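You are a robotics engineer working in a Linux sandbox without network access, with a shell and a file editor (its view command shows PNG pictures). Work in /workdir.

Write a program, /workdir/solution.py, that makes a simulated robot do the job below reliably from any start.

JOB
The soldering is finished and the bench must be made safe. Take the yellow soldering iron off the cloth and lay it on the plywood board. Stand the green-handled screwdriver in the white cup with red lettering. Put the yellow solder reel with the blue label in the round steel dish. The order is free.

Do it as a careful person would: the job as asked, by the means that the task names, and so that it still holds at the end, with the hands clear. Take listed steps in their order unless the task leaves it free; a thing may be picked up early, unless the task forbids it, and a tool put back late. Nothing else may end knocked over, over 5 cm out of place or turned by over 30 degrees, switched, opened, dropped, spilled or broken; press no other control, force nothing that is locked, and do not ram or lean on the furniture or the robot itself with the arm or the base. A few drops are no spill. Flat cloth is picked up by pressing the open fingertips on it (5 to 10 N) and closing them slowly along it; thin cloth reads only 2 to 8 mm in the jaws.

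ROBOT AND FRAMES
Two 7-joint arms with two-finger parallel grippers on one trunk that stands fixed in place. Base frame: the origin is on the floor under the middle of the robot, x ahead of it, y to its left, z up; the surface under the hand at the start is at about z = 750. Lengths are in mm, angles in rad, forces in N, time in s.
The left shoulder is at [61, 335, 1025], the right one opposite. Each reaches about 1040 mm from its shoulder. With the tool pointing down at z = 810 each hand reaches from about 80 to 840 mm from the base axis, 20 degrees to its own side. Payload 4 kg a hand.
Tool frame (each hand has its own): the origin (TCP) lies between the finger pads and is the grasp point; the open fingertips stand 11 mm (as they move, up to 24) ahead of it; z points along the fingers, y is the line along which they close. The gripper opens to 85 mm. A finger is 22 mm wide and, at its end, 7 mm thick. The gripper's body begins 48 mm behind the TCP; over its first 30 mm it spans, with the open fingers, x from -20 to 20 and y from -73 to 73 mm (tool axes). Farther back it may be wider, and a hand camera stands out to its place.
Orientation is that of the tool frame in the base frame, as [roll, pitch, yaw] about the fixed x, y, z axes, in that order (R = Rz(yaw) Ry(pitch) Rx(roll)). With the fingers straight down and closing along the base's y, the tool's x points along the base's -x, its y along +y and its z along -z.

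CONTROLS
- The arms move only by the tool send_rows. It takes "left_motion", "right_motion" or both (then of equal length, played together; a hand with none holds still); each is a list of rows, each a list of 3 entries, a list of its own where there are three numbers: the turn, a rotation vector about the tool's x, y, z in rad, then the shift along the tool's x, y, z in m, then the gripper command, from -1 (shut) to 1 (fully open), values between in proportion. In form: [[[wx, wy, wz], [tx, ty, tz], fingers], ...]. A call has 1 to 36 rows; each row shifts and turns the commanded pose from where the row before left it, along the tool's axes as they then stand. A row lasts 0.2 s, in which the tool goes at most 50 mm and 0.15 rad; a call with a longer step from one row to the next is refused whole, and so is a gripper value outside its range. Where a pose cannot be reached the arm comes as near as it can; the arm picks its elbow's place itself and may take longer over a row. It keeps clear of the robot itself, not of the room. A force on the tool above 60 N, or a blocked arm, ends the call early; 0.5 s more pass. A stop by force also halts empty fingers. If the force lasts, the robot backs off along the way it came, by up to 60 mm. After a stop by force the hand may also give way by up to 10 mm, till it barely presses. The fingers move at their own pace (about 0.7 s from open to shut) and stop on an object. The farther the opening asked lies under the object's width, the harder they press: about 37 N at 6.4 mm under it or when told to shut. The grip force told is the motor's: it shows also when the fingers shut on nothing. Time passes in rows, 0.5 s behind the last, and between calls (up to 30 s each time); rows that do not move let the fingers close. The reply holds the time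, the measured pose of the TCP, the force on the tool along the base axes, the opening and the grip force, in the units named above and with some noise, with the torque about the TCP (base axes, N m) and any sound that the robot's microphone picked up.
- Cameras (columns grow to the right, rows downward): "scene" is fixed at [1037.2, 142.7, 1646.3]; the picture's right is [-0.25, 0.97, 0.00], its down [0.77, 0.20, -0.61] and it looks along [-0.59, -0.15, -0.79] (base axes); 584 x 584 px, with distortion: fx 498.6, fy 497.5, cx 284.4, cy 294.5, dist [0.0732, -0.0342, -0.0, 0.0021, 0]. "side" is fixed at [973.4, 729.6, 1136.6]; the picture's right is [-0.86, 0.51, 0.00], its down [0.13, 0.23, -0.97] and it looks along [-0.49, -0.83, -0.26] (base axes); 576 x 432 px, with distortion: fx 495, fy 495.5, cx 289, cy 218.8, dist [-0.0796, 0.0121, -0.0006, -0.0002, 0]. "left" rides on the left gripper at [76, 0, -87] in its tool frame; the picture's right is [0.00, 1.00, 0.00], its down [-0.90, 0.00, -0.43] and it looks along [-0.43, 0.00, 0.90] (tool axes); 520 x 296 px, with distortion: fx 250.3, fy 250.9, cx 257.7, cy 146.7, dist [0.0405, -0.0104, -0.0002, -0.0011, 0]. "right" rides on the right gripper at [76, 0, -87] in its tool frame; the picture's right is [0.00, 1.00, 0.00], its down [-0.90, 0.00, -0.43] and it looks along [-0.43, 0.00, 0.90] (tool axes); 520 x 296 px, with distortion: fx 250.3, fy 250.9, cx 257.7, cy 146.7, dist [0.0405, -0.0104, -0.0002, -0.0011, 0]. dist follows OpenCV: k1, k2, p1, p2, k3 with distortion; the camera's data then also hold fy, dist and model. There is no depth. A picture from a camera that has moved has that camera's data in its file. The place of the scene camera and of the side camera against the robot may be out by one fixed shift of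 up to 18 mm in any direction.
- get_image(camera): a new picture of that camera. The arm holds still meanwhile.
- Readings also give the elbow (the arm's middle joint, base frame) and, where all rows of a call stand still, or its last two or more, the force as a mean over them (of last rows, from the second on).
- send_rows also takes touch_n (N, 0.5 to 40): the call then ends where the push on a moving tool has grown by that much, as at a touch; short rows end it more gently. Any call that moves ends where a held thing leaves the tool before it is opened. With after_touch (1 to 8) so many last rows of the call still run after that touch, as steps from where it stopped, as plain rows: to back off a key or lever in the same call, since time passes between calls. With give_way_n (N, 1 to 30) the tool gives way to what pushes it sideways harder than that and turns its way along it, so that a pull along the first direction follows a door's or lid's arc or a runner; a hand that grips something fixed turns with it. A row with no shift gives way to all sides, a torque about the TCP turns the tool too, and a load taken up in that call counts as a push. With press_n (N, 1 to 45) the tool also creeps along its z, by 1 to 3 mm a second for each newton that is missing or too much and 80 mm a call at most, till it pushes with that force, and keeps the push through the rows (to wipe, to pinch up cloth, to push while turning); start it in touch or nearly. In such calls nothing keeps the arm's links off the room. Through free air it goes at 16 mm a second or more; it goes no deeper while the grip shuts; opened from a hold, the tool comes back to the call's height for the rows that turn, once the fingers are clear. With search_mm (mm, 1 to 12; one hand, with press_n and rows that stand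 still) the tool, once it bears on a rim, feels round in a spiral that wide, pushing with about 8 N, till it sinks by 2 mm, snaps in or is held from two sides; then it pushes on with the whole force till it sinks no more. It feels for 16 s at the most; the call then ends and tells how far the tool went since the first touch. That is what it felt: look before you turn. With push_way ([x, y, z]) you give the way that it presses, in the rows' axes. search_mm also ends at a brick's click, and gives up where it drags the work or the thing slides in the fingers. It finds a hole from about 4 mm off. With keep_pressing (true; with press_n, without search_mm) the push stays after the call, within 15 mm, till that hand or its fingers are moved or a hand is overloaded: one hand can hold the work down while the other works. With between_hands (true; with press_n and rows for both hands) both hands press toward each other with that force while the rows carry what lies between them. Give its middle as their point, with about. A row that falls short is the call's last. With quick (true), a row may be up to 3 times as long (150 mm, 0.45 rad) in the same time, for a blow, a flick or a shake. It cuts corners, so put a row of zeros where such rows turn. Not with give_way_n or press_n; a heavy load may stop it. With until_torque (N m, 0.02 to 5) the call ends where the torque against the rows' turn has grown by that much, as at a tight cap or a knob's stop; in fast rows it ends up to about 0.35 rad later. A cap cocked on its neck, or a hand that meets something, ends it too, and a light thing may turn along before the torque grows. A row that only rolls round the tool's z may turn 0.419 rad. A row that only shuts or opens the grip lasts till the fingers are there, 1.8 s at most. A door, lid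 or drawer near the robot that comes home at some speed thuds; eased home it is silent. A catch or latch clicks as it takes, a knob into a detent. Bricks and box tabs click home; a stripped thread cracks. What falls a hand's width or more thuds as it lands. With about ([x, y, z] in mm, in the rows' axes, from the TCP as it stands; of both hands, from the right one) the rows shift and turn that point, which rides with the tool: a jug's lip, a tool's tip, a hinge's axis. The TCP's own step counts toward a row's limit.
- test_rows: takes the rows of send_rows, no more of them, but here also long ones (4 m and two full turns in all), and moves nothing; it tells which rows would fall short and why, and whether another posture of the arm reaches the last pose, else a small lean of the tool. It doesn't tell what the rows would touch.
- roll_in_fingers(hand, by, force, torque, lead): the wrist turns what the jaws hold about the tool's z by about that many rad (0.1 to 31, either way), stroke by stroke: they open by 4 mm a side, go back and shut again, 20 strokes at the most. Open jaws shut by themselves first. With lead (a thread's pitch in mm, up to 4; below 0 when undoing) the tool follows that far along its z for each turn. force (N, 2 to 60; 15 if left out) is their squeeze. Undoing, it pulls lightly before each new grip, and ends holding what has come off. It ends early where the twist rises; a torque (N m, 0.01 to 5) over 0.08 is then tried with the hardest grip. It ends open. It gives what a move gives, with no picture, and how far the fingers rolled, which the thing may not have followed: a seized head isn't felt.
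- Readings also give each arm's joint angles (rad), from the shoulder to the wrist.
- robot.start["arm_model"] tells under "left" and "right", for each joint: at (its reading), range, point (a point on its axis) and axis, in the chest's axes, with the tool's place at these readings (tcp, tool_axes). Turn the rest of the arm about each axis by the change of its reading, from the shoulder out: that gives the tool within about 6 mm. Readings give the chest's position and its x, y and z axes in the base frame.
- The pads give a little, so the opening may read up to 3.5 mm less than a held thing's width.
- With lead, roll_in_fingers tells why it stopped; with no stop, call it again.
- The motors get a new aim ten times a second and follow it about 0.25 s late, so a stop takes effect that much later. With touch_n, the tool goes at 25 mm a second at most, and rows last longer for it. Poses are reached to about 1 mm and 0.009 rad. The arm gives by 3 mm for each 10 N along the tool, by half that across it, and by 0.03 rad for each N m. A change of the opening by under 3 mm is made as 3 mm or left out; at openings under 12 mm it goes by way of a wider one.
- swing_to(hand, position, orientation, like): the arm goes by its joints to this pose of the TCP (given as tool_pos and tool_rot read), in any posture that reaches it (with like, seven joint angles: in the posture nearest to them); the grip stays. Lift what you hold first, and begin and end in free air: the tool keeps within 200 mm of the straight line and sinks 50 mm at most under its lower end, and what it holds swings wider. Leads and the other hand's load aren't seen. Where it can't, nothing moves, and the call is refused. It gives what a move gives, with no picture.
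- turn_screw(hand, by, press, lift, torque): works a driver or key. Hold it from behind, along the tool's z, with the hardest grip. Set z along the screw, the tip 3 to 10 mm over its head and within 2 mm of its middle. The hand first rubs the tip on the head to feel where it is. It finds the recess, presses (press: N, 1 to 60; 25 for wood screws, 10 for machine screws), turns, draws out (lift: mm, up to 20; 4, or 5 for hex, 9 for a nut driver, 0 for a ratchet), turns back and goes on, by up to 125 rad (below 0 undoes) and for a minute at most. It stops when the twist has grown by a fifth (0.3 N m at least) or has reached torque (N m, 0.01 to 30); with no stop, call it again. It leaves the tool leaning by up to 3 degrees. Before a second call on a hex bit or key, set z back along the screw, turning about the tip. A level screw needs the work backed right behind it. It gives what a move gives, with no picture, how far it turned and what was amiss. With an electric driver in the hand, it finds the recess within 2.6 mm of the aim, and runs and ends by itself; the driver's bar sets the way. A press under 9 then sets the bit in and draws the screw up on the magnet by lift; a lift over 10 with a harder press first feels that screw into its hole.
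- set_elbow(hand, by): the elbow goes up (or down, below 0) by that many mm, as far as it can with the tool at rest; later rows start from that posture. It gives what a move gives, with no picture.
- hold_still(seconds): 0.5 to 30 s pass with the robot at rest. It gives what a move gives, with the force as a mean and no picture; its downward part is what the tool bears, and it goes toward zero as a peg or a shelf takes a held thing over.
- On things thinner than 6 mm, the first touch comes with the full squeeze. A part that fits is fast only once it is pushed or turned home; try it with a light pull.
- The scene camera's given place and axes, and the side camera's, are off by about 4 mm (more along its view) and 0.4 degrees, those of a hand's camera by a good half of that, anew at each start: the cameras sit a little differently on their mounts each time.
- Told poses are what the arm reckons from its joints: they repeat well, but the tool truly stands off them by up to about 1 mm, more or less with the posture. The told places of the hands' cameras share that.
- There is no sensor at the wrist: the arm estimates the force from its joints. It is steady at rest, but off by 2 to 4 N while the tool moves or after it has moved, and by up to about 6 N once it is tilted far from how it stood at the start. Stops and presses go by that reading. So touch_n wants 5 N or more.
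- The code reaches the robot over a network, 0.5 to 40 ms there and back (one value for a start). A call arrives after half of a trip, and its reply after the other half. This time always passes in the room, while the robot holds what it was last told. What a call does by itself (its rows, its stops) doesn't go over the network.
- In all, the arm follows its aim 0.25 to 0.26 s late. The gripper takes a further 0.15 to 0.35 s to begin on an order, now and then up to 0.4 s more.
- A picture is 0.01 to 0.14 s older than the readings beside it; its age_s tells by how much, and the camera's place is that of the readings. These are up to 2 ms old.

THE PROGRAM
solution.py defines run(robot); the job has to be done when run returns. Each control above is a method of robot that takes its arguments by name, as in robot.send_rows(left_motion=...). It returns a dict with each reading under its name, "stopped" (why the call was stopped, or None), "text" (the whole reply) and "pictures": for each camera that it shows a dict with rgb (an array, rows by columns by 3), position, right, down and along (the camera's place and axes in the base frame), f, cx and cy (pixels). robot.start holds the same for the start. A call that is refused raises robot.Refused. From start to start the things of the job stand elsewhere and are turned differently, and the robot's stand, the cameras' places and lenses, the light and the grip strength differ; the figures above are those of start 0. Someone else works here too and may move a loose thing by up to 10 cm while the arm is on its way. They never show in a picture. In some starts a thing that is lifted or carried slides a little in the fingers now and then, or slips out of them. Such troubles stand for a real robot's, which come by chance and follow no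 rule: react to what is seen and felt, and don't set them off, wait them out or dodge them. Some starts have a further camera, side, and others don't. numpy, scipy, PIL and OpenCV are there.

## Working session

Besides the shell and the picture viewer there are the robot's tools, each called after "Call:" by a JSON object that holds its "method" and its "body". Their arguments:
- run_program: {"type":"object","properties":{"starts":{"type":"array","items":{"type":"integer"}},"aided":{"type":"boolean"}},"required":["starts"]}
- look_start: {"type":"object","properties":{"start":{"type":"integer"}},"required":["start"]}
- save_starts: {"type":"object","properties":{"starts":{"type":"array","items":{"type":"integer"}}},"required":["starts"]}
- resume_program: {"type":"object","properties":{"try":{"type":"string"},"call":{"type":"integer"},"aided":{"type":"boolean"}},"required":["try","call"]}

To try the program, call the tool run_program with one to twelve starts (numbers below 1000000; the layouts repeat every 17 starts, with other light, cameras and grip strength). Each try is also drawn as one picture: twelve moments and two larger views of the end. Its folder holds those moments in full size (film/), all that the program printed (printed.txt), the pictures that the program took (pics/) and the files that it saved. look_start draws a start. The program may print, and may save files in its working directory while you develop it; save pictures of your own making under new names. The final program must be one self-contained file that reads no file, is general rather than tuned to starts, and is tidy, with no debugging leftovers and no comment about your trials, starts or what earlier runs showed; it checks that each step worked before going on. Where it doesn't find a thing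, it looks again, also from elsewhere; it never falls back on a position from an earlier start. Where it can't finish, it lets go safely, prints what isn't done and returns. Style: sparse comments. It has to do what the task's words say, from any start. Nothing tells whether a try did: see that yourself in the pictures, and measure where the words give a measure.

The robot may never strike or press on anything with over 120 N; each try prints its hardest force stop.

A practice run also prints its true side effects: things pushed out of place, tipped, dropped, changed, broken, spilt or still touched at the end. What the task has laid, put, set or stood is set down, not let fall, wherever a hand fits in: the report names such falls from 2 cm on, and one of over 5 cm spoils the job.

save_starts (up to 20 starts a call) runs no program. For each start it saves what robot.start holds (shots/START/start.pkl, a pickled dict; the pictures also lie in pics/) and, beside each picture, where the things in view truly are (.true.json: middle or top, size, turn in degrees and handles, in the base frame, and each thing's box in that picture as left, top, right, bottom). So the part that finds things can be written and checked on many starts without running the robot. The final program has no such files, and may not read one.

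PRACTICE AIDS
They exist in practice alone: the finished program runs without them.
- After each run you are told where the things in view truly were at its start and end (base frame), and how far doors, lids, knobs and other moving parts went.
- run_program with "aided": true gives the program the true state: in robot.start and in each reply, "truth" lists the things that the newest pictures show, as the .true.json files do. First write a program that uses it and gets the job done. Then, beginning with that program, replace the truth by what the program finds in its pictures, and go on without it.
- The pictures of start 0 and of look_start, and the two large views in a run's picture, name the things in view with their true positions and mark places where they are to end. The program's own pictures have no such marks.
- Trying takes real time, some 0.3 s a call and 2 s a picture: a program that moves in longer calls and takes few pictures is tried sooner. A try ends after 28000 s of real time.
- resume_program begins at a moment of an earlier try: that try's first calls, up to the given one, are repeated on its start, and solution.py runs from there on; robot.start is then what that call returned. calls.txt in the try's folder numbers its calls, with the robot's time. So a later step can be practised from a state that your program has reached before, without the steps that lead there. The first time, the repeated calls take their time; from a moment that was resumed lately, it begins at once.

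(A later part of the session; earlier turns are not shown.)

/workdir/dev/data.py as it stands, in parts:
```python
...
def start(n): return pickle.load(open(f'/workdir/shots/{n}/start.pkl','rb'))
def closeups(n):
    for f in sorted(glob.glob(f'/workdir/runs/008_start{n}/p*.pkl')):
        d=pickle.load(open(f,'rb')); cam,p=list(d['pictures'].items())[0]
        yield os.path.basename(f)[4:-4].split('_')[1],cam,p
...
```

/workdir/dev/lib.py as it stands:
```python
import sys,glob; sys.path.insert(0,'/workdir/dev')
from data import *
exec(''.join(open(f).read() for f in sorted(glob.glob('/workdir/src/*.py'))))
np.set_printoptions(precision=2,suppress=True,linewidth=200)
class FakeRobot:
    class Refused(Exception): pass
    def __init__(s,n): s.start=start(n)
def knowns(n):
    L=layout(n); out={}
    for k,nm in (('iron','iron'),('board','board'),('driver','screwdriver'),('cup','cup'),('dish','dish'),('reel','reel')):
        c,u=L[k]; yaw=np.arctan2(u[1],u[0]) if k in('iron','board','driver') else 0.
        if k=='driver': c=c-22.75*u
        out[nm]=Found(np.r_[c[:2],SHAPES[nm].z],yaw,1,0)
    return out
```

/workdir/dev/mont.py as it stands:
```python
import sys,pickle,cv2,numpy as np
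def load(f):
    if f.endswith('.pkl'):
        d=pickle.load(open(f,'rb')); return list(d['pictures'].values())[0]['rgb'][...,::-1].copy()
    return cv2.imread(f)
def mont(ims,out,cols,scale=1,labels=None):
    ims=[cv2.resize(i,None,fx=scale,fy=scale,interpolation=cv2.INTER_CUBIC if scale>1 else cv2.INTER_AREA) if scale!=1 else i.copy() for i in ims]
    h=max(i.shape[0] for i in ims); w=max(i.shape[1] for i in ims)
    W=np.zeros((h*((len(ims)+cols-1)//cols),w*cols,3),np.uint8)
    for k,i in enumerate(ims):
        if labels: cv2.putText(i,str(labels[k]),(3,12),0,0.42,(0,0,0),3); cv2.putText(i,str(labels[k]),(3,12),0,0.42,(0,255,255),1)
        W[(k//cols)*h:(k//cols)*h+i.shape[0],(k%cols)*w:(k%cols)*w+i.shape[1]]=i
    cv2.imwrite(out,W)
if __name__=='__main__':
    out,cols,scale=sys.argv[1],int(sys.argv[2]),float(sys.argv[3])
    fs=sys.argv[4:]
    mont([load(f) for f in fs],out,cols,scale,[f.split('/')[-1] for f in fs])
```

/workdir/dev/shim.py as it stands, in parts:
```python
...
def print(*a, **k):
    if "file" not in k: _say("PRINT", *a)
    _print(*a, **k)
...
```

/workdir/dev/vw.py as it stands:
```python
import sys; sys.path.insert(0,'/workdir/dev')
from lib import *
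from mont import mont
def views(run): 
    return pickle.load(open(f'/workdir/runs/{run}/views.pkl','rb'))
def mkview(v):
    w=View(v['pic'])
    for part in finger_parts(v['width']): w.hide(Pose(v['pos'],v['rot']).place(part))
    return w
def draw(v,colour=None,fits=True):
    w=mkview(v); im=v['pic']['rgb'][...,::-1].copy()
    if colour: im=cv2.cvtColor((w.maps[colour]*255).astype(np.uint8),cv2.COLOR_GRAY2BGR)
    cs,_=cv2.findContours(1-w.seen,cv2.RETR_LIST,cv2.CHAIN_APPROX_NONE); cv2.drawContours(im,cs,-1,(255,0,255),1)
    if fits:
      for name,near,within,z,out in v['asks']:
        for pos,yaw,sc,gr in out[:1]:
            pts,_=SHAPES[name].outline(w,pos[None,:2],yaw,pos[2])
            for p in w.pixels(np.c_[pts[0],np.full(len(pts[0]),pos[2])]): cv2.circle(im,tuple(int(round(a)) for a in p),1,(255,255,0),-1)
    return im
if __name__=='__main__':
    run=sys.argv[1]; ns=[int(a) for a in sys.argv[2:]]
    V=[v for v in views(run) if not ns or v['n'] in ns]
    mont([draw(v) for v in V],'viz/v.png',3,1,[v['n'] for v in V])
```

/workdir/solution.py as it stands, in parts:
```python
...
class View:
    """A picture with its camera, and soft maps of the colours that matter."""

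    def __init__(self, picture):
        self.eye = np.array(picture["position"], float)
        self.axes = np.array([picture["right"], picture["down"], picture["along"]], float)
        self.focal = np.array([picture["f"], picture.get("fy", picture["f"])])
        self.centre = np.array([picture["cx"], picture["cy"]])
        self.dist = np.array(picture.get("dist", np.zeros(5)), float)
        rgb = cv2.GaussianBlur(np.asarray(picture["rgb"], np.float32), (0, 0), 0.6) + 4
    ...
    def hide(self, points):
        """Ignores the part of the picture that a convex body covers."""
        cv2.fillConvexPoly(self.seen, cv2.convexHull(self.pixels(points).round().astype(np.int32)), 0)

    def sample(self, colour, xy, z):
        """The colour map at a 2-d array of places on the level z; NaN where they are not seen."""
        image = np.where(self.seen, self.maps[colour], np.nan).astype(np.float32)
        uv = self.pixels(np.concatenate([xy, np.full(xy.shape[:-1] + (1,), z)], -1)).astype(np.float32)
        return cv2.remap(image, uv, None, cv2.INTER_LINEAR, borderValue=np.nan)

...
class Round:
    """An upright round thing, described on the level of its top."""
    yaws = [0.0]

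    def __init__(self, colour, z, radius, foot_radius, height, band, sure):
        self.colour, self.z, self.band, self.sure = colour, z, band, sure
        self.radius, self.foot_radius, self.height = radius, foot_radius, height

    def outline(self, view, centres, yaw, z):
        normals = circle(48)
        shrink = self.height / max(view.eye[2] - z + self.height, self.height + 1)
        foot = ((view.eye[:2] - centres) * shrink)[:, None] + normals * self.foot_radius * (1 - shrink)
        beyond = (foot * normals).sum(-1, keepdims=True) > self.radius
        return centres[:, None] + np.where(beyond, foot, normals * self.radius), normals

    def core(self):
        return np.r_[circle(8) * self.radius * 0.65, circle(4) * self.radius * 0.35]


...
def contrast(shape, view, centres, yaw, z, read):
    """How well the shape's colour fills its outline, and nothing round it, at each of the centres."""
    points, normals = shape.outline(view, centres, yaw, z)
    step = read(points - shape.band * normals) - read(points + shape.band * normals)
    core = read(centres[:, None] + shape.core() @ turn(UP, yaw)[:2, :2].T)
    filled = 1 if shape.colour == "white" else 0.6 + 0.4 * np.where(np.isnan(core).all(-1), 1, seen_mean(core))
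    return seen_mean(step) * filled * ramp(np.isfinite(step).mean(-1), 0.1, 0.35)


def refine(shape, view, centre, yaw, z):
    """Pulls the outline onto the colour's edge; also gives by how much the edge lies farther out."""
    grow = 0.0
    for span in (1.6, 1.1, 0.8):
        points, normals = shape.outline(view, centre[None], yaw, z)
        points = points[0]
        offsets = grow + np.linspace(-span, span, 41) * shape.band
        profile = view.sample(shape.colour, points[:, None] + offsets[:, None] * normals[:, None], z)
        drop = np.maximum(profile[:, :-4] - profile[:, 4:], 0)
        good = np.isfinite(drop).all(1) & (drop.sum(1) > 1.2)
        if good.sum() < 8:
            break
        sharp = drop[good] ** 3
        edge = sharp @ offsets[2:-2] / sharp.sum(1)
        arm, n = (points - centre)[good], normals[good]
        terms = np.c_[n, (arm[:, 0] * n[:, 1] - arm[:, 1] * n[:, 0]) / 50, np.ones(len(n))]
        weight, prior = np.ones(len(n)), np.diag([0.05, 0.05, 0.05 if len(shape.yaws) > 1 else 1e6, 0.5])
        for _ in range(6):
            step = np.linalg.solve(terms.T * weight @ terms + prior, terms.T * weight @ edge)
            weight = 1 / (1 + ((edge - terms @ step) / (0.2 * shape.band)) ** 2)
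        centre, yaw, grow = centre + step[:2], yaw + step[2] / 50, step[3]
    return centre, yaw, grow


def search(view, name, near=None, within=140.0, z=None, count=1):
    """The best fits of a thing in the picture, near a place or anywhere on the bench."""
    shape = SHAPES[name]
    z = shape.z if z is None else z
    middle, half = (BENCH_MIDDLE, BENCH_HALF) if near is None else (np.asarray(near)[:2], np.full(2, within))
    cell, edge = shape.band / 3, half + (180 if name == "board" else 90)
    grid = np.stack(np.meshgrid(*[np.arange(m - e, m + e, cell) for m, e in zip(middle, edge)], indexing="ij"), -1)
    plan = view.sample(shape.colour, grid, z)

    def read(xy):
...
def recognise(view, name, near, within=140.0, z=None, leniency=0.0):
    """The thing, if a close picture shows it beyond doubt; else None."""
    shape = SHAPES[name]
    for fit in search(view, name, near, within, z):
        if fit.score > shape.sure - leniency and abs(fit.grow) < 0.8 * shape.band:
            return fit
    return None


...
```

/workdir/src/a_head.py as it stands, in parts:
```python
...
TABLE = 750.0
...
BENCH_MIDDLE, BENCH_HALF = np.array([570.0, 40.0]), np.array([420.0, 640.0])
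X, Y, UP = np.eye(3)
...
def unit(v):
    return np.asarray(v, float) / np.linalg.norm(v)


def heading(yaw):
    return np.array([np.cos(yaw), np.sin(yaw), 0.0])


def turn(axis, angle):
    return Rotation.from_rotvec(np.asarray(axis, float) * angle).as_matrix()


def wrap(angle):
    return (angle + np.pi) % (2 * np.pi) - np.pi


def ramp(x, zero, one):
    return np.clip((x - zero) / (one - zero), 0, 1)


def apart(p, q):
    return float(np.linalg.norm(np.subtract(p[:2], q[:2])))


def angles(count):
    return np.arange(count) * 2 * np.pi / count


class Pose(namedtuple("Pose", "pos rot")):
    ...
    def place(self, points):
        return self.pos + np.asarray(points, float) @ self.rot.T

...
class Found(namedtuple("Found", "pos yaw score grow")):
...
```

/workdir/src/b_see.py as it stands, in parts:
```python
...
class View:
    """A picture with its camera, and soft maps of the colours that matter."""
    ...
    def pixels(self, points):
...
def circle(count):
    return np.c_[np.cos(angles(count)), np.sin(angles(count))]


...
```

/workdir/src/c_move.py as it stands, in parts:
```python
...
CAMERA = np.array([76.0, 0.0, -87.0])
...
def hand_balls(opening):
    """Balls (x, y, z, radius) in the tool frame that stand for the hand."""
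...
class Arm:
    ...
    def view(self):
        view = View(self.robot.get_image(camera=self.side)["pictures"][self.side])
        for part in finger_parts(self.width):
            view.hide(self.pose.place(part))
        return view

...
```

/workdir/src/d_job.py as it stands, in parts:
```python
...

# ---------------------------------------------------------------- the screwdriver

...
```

View /workdir/viz/v.png

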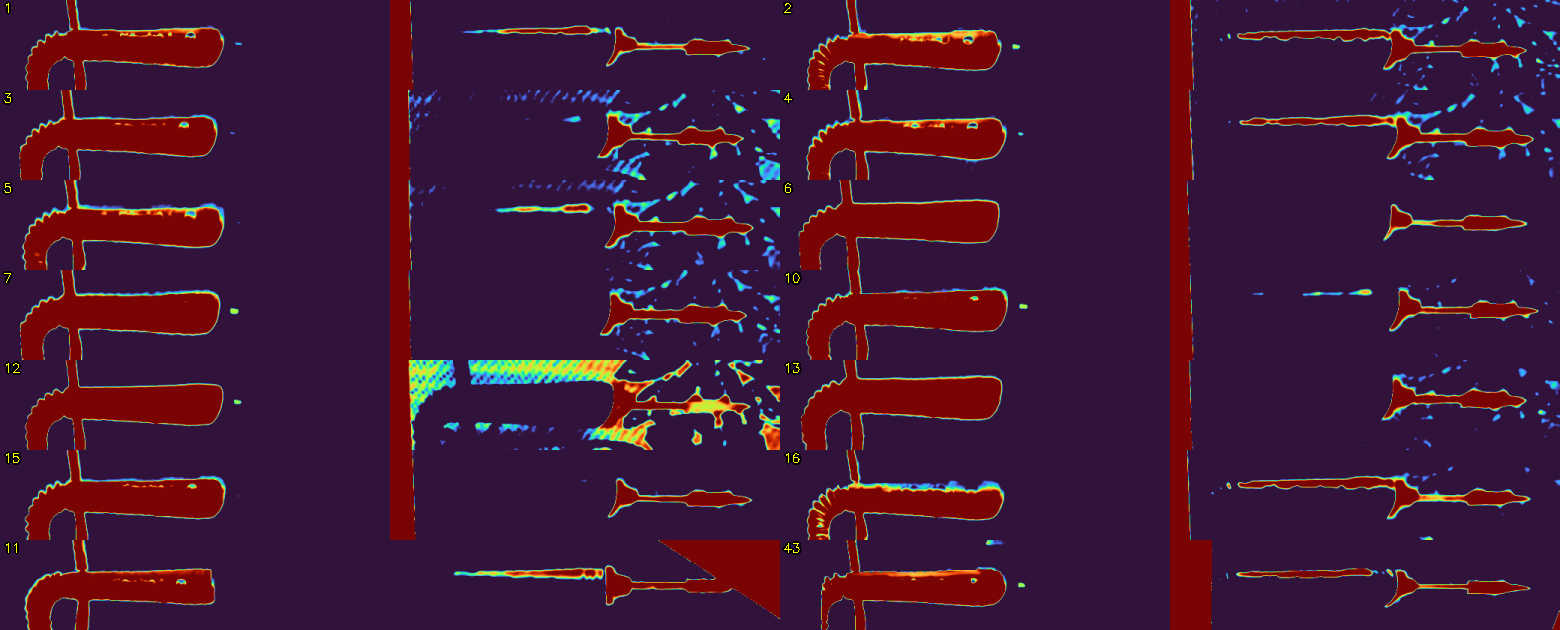

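```bash
cd /workdir; ls runs/009_start1/film runs/006_start0/film; python3 - <<'E'
import sys; sys.path.insert(0,'dev')
from vw import *
ims=[]
for f,h,pos,rot,w in (('p24_side_','right',None,None,14),('p26_side_','right',None,None,14),('p17_side_','right',None,None,14),('p07_side_','left',None,None,0)):
    d=pickle.load(open(f'runs/006_start0/{f}.pkl','rb')); pic=d['pictures']['side']
    # pose from the hand picture just before
    k=int(f[1:3])-1; hp=pickle.load(open(glob.glob(f'runs/006_start0/p{k:02d}_*')[0],'rb'))['pictures'][h]
    A=np.array([hp['right'],hp['down'],hp['along']]).T; T=np.array([[0,1,0],unit([-0.9,0,-0.43]),unit([-0.43,0,0.9])]).T
    R=A@T.T; P=Pose(np.array(hp['position'])-R@CAMERA,R)
    v=View(pic); im=cv2.resize(pic['rgb'][...,::-1],None,fx=3,fy=3,interpolation=cv2.INTER_CUBIC)
    for b in hand_balls(w):
        c=P.place(b[:3]); uv=v.pixels(c); r=b[3]*495/((c-v.eye)@v.axes[2])
        cv2.circle(im,tuple((uv*3).astype(int).tolist()),int(r*3),(0,255,0),1)
    c=(v.pixels(P.place([0,0,-110]))*3).astype(int); im=cv2.copyMakeBorder(im,350,350,350,350,0)
    ims.append(im[c[1]+50:c[1]+650,c[0]+50:c[0]+650])
mont(ims,'viz/v.png',2,1)
E
```

```text
runs/006_start0/film:
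00_0s.png
01_8s.png
02_9s.png
03_21s.png
04_27s.png
05_38s.png
06_43s.png
07_49s.png
08_56s.png
09_60s.png
10_66s.png
11_66s.png

runs/009_start1/film:
00_0s.png
01_28s.png
02_49s.png
03_76s.png
04_103s.png
05_125s.png
06_153s.png
07_185s.png
08_236s.png
09_288s.png
10_341s.png
11_402s.png
```

View /workdir/viz/v.png

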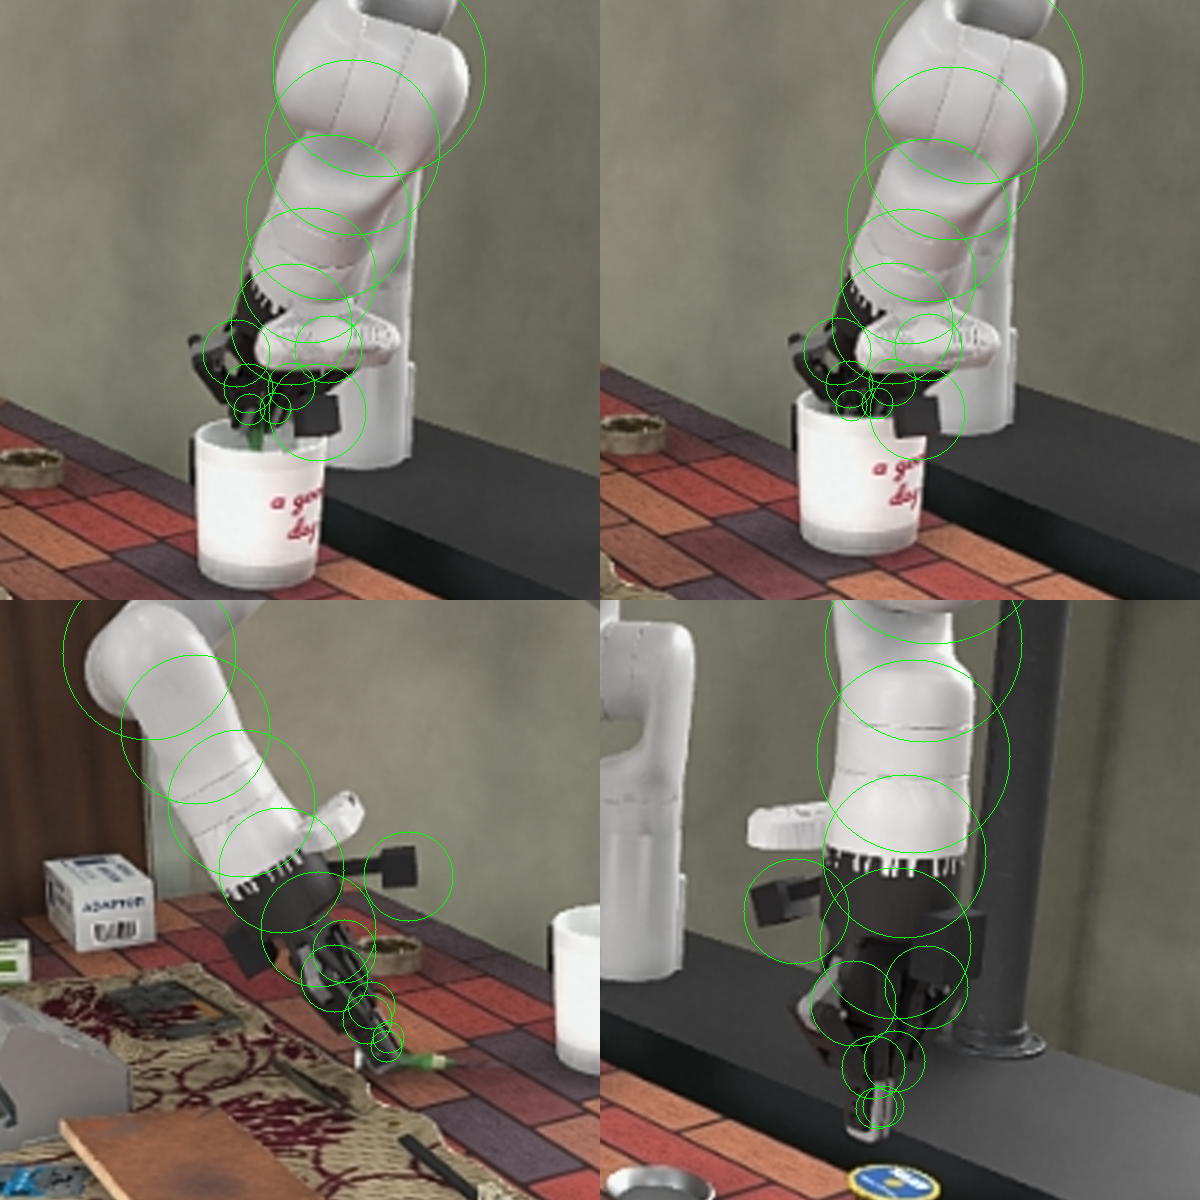

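```bash
cd /workdir; cat > src/b_see.py <<'E'
# ---------------------------------------------------------------- seeing

class View:
    """A picture with its camera, and soft maps of the colours that matter."""

    def __init__(self, picture):
        self.eye = np.array(picture["position"], float)
        self.axes = np.array([picture["right"], picture["down"], picture["along"]], float)
        self.focal = np.array([picture["f"], picture.get("fy", picture["f"])])
        self.centre = np.array([picture["cx"], picture["cy"]])
        self.dist = np.array(picture.get("dist", np.zeros(5)), float)
        rgb = cv2.GaussianBlur(np.asarray(picture["rgb"], np.float32), (0, 0), 0.6) + 4
        r, b = np.log(rgb[..., 0] / rgb[..., 1]), np.log(rgb[..., 2] / rgb[..., 1])
        level = rgb.max(axis=2)
        plain = ramp(np.hypot(r - 0.03, b + 0.02), 0.21, 0.12)
        warm = ramp(r, -0.25, -0.12) * ramp(level, 70, 110)
        glare = ramp(rgb[..., 1], 230, 252)
        self.maps = {
            "yellow": ramp(b - 0.5 * np.abs(r), -0.40, -0.58) * ramp(r, 0.45, 0.3) * warm,
            "glossy yellow": ramp(0.35 * glare - b - 1.5 * r, 0.18, 0.45) * warm,
            "blue": ramp(b - r, 0.25, 0.6) * ramp(b, 0.05, 0.2) * ramp(level, 60, 90),
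            "green": ramp(r, 0.0, -0.22) * ramp(b, -0.08, -0.25) * ramp(level, 25, 45),
            "brown": ramp(r + 0.25 * b, 0.14, 0.24) * ramp(r, 0.8, 0.65) * ramp(b, 0.0, -0.1),
            "steel": ramp(b - r, -0.28, -0.15) * ramp(b - r, 0.45, 0.3) * ramp(level, 45, 70),
            "grey": plain * ramp(level, 55, 85),
            "white": plain * ramp(level, 105, 160),
        }
        self.seen = np.ones(level.shape, np.uint8)

    def pixels(self, points):
        q = (np.asarray(points, float) - self.eye) @ self.axes.T
        depth = np.maximum(q[..., 2], 1e-3)
        x, y = np.clip(q[..., 0] / depth, -1.6, 1.6), np.clip(q[..., 1] / depth, -1.6, 1.6)
        k1, k2, p1, p2, k3 = self.dist
        rr = x * x + y * y
        radial = 1 + rr * (k1 + rr * (k2 + rr * k3))
        return np.stack([x * radial + 2 * p1 * x * y + p2 * (rr + 2 * x * x),
                         y * radial + p1 * (rr + 2 * y * y) + 2 * p2 * x * y], -1) * self.focal + self.centre

    def hide(self, points):
        """Ignores the part of the picture that a convex body covers."""
        cv2.fillConvexPoly(self.seen, cv2.convexHull(self.pixels(points).round().astype(np.int32)), 0)

    def sample(self, colour, xy, z):
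        """The colour map at a 2-d array of places on the level z; NaN where they are not seen."""
        image = np.where(self.seen, self.maps[colour], np.nan).astype(np.float32)
        uv = self.pixels(np.concatenate([xy, np.full(xy.shape[:-1] + (1,), z)], -1)).astype(np.float32)
        return cv2.remap(image, uv, None, cv2.INTER_LINEAR, borderValue=np.nan)

    def share(self, colour, xy, z):
        return float(seen_mean(self.sample(colour, xy[None], z))[0])


def seen_mean(values, unseen=0.0):
    count = np.isfinite(values).sum(-1)
    return np.where(count, np.nansum(values, -1) / np.maximum(count, 1), unseen)


def circle(count):
    return np.c_[np.cos(angles(count)), np.sin(angles(count))]


def patch(xs, ys):
    return np.array([(x, y) for x in xs for y in ys], float)


class Round:
    """An upright round thing, described on the level of its top."""
    yaws = [0.0]
    sides = [slice(None)]

    def __init__(self, colour, z, radius, foot_radius, height, band, sure, marks=()):
        self.colour, self.z, self.band, self.sure, self.marks = colour, z, band, sure, marks
        self.radius, self.foot_radius, self.height = radius, foot_radius, height
        self.blob, self.fill, self.extent = 2 * radius, 0.08, radius + 45

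    def outline(self, view, centres, yaw, z):
        normals = circle(48)
        shrink = self.height / max(view.eye[2] - z + self.height, self.height + 1)
        foot = ((view.eye[:2] - centres) * shrink)[:, None] + normals * self.foot_radius * (1 - shrink)
        beyond = (foot * normals).sum(-1, keepdims=True) > self.radius
        return centres[:, None] + np.where(beyond, foot, normals * self.radius), normals


class Oblong:
    """A long thing seen from above, with a width at its rear and at its front; its yaw points to the front."""
    sides = [slice(0, 16), slice(16, 32)]

    def __init__(self, colour, z, length, widths, band, sure, marks=(), ends=(1, -1)):
        self.colour, self.z, self.band, self.sure, self.marks = colour, z, band, sure, marks
        self.blob, self.fill, self.extent = 0.7 * min(widths), 0.3, 1.5 * min(length, 120)
        self.yaws = angles(60)[:60 // len(ends)]
        edge = list(zip(np.linspace(-0.45, 0.45, 16) * length, np.linspace(*widths, 16) / 2))
        across = np.linspace(-0.5, 0.5, 6) * (min(widths) - 2 * band)
        self.points = np.array([(x, s * y) for s in (1, -1) for x, y in edge]
                               + [(s * length / 2, y) for s in ends for y in across])
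        self.normals = np.array([(0, s) for s in (1, -1) for _ in edge] + [(s, 0) for s in ends for _ in across])

    def outline(self, view, centres, yaw, z):
        spin = turn(UP, yaw)[:2, :2]
        return centres[:, None] + self.points @ spin.T, self.normals @ spin.T


# A mark is a colour, the places where it shows on the thing, and the share of them that is enough.
SHAPES = {
    "iron": Oblong("glossy yellow", TABLE + 12, 108, (18, 24.5), band=4, sure=0.6, ends=(1,),
                   marks=[("yellow", patch(range(-40, 41, 20), (-6, 0, 6)), 0.4),
                          ("steel", patch((115, 125, 135), (-6, -2, 2, 6)), 0.35)]),
    "board": Oblong("brown", TABLE + 16, 266, (108, 108), band=8, sure=0.5,
                    marks=[("brown", patch(range(-100, 101, 40), (-30, 0, 30)), 0.7)]),
    "screwdriver": Oblong("green", TABLE + 7, 50, (13.5, 13.5), band=4, sure=0.6,
                          marks=[("green", patch(range(-20, 21, 8), (0,)), 0.8)]),
    "cup": Round("white", TABLE + 105, 47.5, 45, 105, band=5, sure=0.65),
    "dish": Round("grey", TABLE + 14, 32.5, 27, 14, band=4, sure=0.7,
                  marks=[("grey", np.r_[20 * circle(8), 10 * circle(4)], 0.8)]),
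    "reel": Round("blue", TABLE + 26, 22.5, 0, 0, band=4, sure=0.55,
                  marks=[("blue", 14 * circle(12), 0.4), ("yellow", 24.5 * circle(24), 0.25)]),
}


def match(shape, view, centres, yaw, z, read):
    """How well the shape's colour fills its outline, and nothing round it, at each of the centres."""
    points, normals = shape.outline(view, centres, yaw, z)
    step = read(shape.colour, points - shape.band * normals) - read(shape.colour, points + shape.band * normals)
    weakest = np.min([seen_mean(step[:, side]) for side in shape.sides], axis=0)
    score = (seen_mean(step) + weakest) / 2 * ramp(np.isfinite(step).mean(-1), 0.1, 0.35)
    for colour, places, enough in shape.marks:
        shown = seen_mean(read(colour, centres[:, None] + places @ turn(UP, yaw)[:2, :2].T), 0.7 * enough)
        score *= 0.4 + 0.6 * ramp(shown, 0, enough)
    return score


def refine(shape, view, centre, yaw, z):
    """Pulls the outline onto the colour's edge; also gives by how much the edge lies farther out."""
    grow = 0.0
    for span in (1.6, 1.1, 0.8):
        points, normals = shape.outline(view, centre[None], yaw, z)
        points = points[0]
        offsets = grow + np.linspace(-span, span, 41) * shape.band
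        profile = view.sample(shape.colour, points[:, None] + offsets[:, None] * normals[:, None], z)
        drop = np.maximum(profile[:, :-4] - profile[:, 4:], 0)
        good = np.isfinite(drop).all(1) & (drop.sum(1) > 1.2)
        if good.sum() < 8:
            break
        sharp = drop[good] ** 3
        edge = sharp @ offsets[2:-2] / sharp.sum(1)
        arm, n = (points - centre)[good], normals[good]
        terms = np.c_[n, (arm[:, 0] * n[:, 1] - arm[:, 1] * n[:, 0]) / 50, np.ones(len(n))]
        weight, prior = np.ones(len(n)), np.diag([0.05, 0.05, 0.05 if len(shape.yaws) > 1 else 1e6, 0.5])
        for _ in range(6):
            step = np.linalg.solve(terms.T * weight @ terms + prior, terms.T * weight @ edge)
            weight = 1 / (1 + ((edge - terms @ step) / (0.2 * shape.band)) ** 2)
        centre, yaw, grow = centre + step[:2], yaw + step[2] / 50, step[3]
    return centre, yaw, grow


def blade_way(view, centre, yaw, z):
    """The screwdriver's yaw toward its blade: a white cap lies behind the green grip, a small green cone ahead."""
    def votes(way):
        ahead = heading(way)[:2]
        return (view.share("green", centre + np.outer(np.arange(36, 41), ahead), z)
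                + 0.7 * view.share("white", centre - np.outer(np.arange(27, 33), ahead), z))
    return max(yaw, yaw + np.pi, key=votes)


def search(view, name, near=None, within=140.0, z=None, count=1):
    """The best fits of a thing in the picture, near a place or anywhere on the bench."""
    shape = SHAPES[name]
    z = shape.z if z is None else z
    middle, half = (BENCH_MIDDLE, BENCH_HALF) if near is None else (np.asarray(near)[:2], np.full(2, within))
    cell = shape.band / 3
    axes = [np.arange(m - h - shape.extent, m + h + shape.extent, cell) for m, h in zip(middle, half)]
    grid = np.stack(np.meshgrid(*axes, indexing="ij"), -1)
    plans = {colour: view.sample(colour, grid, z) for colour in {shape.colour, *(mark[0] for mark in shape.marks)}}

    def read(colour, xy):
        index = np.rint((xy - grid[0, 0]) / cell).astype(int)
        return plans[colour][index[..., 0].clip(0, len(axes[0]) - 1), index[..., 1].clip(0, len(axes[1]) - 1)]

    density = cv2.blur(np.nan_to_num(plans[shape.colour]), (int(shape.blob / cell),) * 2)
    centres = grid[::2, ::2][(density[::2, ::2] > shape.fill) & (np.abs(grid[::2, ::2] - middle) <= half).all(-1)]
    if not len(centres):
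        return []
    scores = np.array([match(shape, view, centres, yaw, z, read) for yaw in shape.yaws])
    rank = scores.max(0) - (0 if near is None else 3e-4 * np.linalg.norm(centres - middle, axis=1))
    fits = []
    while len(fits) < count and rank.max() > 0.1:
        j = rank.argmax()
        centre, yaw, grow = refine(shape, view, centres[j], shape.yaws[scores[:, j].argmax()], z)
        if name == "screwdriver":
            yaw = blade_way(view, centre, yaw, z)
        fits.append(Found(np.r_[centre, z], wrap(yaw), float(scores[:, j].max()), float(grow)))
        rank[np.linalg.norm(centres - centres[j], axis=1) < 60] = 0
    return fits


def recognise(view, name, near, within=140.0, z=None, leniency=0.0):
    """The thing, if a close picture shows it beyond doubt; else None."""
    shape = SHAPES[name]
    for fit in search(view, name, near, within, z):
        if fit.score > shape.sure - leniency and abs(fit.grow) < 0.8 * shape.band:
            return fit
    return None


E
cat > dev/ev.py <<'E'
import sys,time; sys.path.insert(0,'dev')
from vw import *
np.set_printoptions(precision=1,suppress=True,linewidth=200)
def fingers(v):
    v.seen[185:,:190]=0; v.seen[185:,330:]=0; return v
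def err(f,t,k):
    ya=wrap(f.yaw-t.yaw)
    if k=='board': ya=wrap(2*ya)/2
    return f.pos[:2]-t.pos[:2],np.degrees(ya)
names=sys.argv[2].split(',') if len(sys.argv)>2 else list(SHAPES)
if sys.argv[1]=='close':
    for k in names:
        out=[]
        for n in RUNS:
            K=knowns(n); C={t:(cam,p) for t,cam,p in closeups(n)}
            f=search(fingers(View(C[k][1])),k,K[k].pos)[0]; d,y=err(f,K[k],k)
            out.append(f'{n}:{d} y{y:.0f} s{f.score:.2f} g{f.grow:.1f}')
        print(k,' | '.join(out))
else:
    for k in names:
        good=[];bad=[];t0=time.time()
        for n in range(37):
            K=knowns(n); fs=search(View(start(n)['pictures']['scene']),k,count=3)
            i=[j for j,f in enumerate(fs) if apart(f.pos,K[k].pos)<45]
            if i and i[0]==0: good.append((round(fs[0].score,2),round(apart(fs[0].pos,K[k].pos))))
            else: bad.append((n,i,[round(f.score,2) for f in fs]))
        print(k,'good',len(good),'min',sorted(g[0] for g in good)[:5],'maxerr',max(g[1] for g in good),'BAD',bad,f'{(time.time()-t0)/37:.2f}s')
E
python3 dev/ev.py close; python3 dev/ev.py far; python3 - <<'E'
import sys; sys.path.insert(0,'/workdir/dev')
from vw import *
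np.set_printoptions(precision=1)
for v in views('009_start1'):
    for name,near,within,z,out in v['asks']:
        if name=='iron' and near is not None:
            f=search(mkview(v),name,near,within,z); print(v['n'],*[f"{x.pos[:2]} {np.degrees(x.yaw):.0f} s{x.score:.2f} g{x.grow:.1f}" for x in f],end=' | ')
E
```

```text
iron 1:[-0.6  3.6] y1 s0.90 g0.7 | 2:[-2.8  1.5] y1 s0.87 g0.5 | 3:[ 0.1 -1.1] y1 s0.92 g0.7 | 4:[-1.2  4.6] y1 s0.87 g0.9 | 5:[-0.3  3.1] y1 s0.89 g0.8 | 6:[ 3.  -1.1] y1 s0.93 g1.7 | 7:[ 1.7 -0.3] y1 s0.94 g1.5 | 10:[3.7 5.4] y0 s0.93 g1.2 | 12:[0.9 1.9] y1 s0.95 g1.2 | 13:[5.6 0.9] y1 s0.91 g1.7 | 15:[-1.6  3.9] y1 s0.92 g0.8 | 16:[-4.4  5.1] y2 s0.79 g-1.3
board 1:[0.4 4.8] y1 s0.76 g0.8 | 2:[-0.9  1.1] y0 s0.84 g-1.1 | 3:[ 0.8 -1. ] y1 s0.79 g0.4 | 4:[ -0.3 -64. ] y-0 s0.79 g-0.3 | 5:[  0.2 -42.7] y0 s0.82 g-0.9 | 6:[  4.3 -42.7] y-0 s0.62 g1.5 | 7:[1.8 0.6] y1 s0.79 g-0.3 | 10:[4.5 4.1] y0 s0.78 g0.8 | 12:[2.3 1.9] y0 s0.95 g-0.2 | 13:[ 3.9 -1.4] y1 s0.76 g0.8 | 15:[  3.1 -37.3] y0 s0.74 g0.8 | 16:[-2.1  5.1] y0 s0.70 g0.4
screwdriver 1:[3.7 6. ] y1 s0.99 g-0.7 | 2:[-1.4  4.2] y1 s1.00 g-0.0 | 3:[-0.2 -1.3] y-0 s0.99 g-0.6 | 4:[-1.  -1.1] y-1 s0.99 g0.1 | 5:[ 0.9 -2. ] y-0 s1.00 g-0.3 | 6:[ 1.4 -0. ] y0 s1.00 g-0.5 | 7:[3.  2.9] y1 s1.00 g-0.3 | 10:[ 2.  -2.2] y-0 s1.00 g-0.1 | 12:[-0.8 -0.9] y-1 s0.98 g-0.4 | 13:[2.  2.2] y-1 s0.99 g-0.2 | 15:[3.9 1.8] y-1 s1.00 g-0.4 | 16:[0.8 2.1] y1 s1.00 g-0.3
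cup 1:[3.7 4.2] y0 s1.00 g0.3 | 2:[1.3 2.1] y0 s0.96 g1.6 | 3:[-0.4  0.2] y0 s1.00 g-0.6 | 4:[-0.9  0.2] y0 s1.00 g0.4 | 5:[ 0.  -0.3] y0 s0.99 g0.5 | 6:[-0.2 -0. ] y0 s0.94 g1.2 | 7:[2.3 2.8] y0 s0.97 g0.7 | 10:[ 0.7 -0.1] y0 s0.94 g1.0 | 12:[-0.2  1.4] y0 s0.97 g0.0 | 13:[1.1 2.8] y0 s0.98 g0.5 | 15:[3.8 1.6] y0 s1.00 g0.4 | 16:[1.9 1. ] y0 s0.96 g1.0
dish 1:[1.1 0.9] y0 s1.00 g0.1 | 2:[-0.2 -0.2] y0 s0.91 g-0.1 | 3:[ 2.4 -0.5] y0 s0.98 g0.3 | 4:[-1.7  2.5] y0 s0.88 g1.1 | 5:[-1.3  0. ] y0 s0.97 g0.7 | 6:[3.1 0.6] y0 s0.94 g0.6 | 7:[2.1 0.5] y0 s0.95 g0.7 | 10:[-0.9  4. ] y0 s0.84 g1.1 | 12:[-0.6  2.4] y0 s0.96 g-0.0 | 13:[0.3 3.7] y0 s0.99 g0.1 | 15:[-1.6  2.7] y0 s1.00 g0.2 | 16:[-0.5 -1. ] y0 s1.00 g0.2
reel 1:[0.7 0.9] y0 s0.88 g-0.5 | 2:[-0.3  0.2] y0 s0.91 g-0.8 | 3:[ 1.7 -0.7] y0 s0.90 g-0.5 | 4:[-2.8  2.4] y0 s0.89 g-0.4 | 5:[-1.3 -0.5] y0 s0.88 g-0.3 | 6:[2.1 0.6] y0 s0.84 g-0.4 | 7:[1.9 0.2] y0 s0.90 g-0.5 | 10:[-1.2  3.5] y0 s0.89 g-0.2 | 12:[-0.   3.2] y0 s0.93 g-0.4 | 13:[1.2 4. ] y0 s0.84 g-0.9 | 15:[-1.7  1.4] y0 s0.84 g-0.3 | 16:[-0.9 -1.2] y0 s0.90 g-0.4
iron good 37 min [0.47, 0.49, 0.52, 0.58, 0.61] maxerr 29 BAD [] 1.76s
board good 37 min [0.52, 0.57, 0.57, 0.59, 0.59] maxerr 43 BAD [] 2.47s
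screwdriver good 34 min [0.67, 0.72, 0.8, 0.8, 0.83] maxerr 28 BAD [(4, [1], [0.7, 0.52, 0.42]), (7, [], [0.52, 0.47, 0.37]), (24, [], [0.38, 0.37, 0.22])] 0.60s
cup good 36 min [0.55, 0.56, 0.56, 0.61, 0.64] maxerr 23 BAD [(23, [1], [0.67, 0.64, 0.43])] 0.98s
dish good 30 min [0.56, 0.59, 0.64, 0.67, 0.69] maxerr 29 BAD [(2, [1], [0.68, 0.64, 0.6]), (8, [2], [0.53, 0.52, 0.48]), (10, [], [0.61, 0.61, 0.51]), (18, [1], [0.77, 0.71, 0.66]), (22, [1], [0.74, 0.69, 0.54]), (28, [1], [0.8, 0.63, 0.56]), (36, [1], [0.86, 0.83, 0.61])] 1.28s
reel good 31 min [0.36, 0.38, 0.38, 0.44, 0.45] maxerr 29 BAD [(0, [1], [0.26, 0.16, 0.14]), (8, [1], [0.25, 0.11]), (10, [], [0.25, 0.25]), (19, [], [0.26, 0.18, 0.1]), (28, [], [0.36, 0.26]), (31, [], [0.25])] 0.36s
11 [822.1  74.4] 90 s0.94 g-0.4 | 14 [822.1  98.6] 91 s0.80 g0.7 | 18 | 22 [822.3  73.1] 90 s0.94 g-0.4 | 25 [821.4  80. ] 91 s0.94 g0.1 | 27 [821.4  81.4] 91 s0.94 g0.1 | 33 [779.4   7.6] -48 s0.28 g-0.6 | 38 [821.6  78.8] 91 s0.92 g-0.2 | 41 [821.4  79.8] 91 s0.94 g-0.0 | 43 [821.6  81.7] 91 s0.94 g0.1 | 57 [780.7   9.8] -31 s0.30 g-1.5 | 61 [817.2  79.4] 93 s0.89 g-0.1 | 64 [816.8  82.3] 94 s0.88 g0.1 | 66 [817.4  84.5] 93 s0.94 g0.1 | 81 [660.   -7.5] 93 s0.91 g-0.6 | 85 | 87 [818.4 -69.2] -4 s0.28 g-4.9 | 94 [658.9  -2.6] 93 s0.88 g1.1 | 98 [ 840.6 -521.8] -178 s0.17 g-0.0 | 100 | 102 [238.4  11.4] -104 s0.19 g-2.9 | 104 [ 677.7 -495.9] -45 s0.12 g-1.2 | 106 [ 649.6 -459.9] 160 s0.15 g-5.5 | 109 [ 666.9 -467.9] 159 s0.17 g-4.9 | 111 [ 663.3 -494.5] 157 s0.18 g-2.0 | 118 [661.5 -10.9] 93 s0.89 g-0.2 | 
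```

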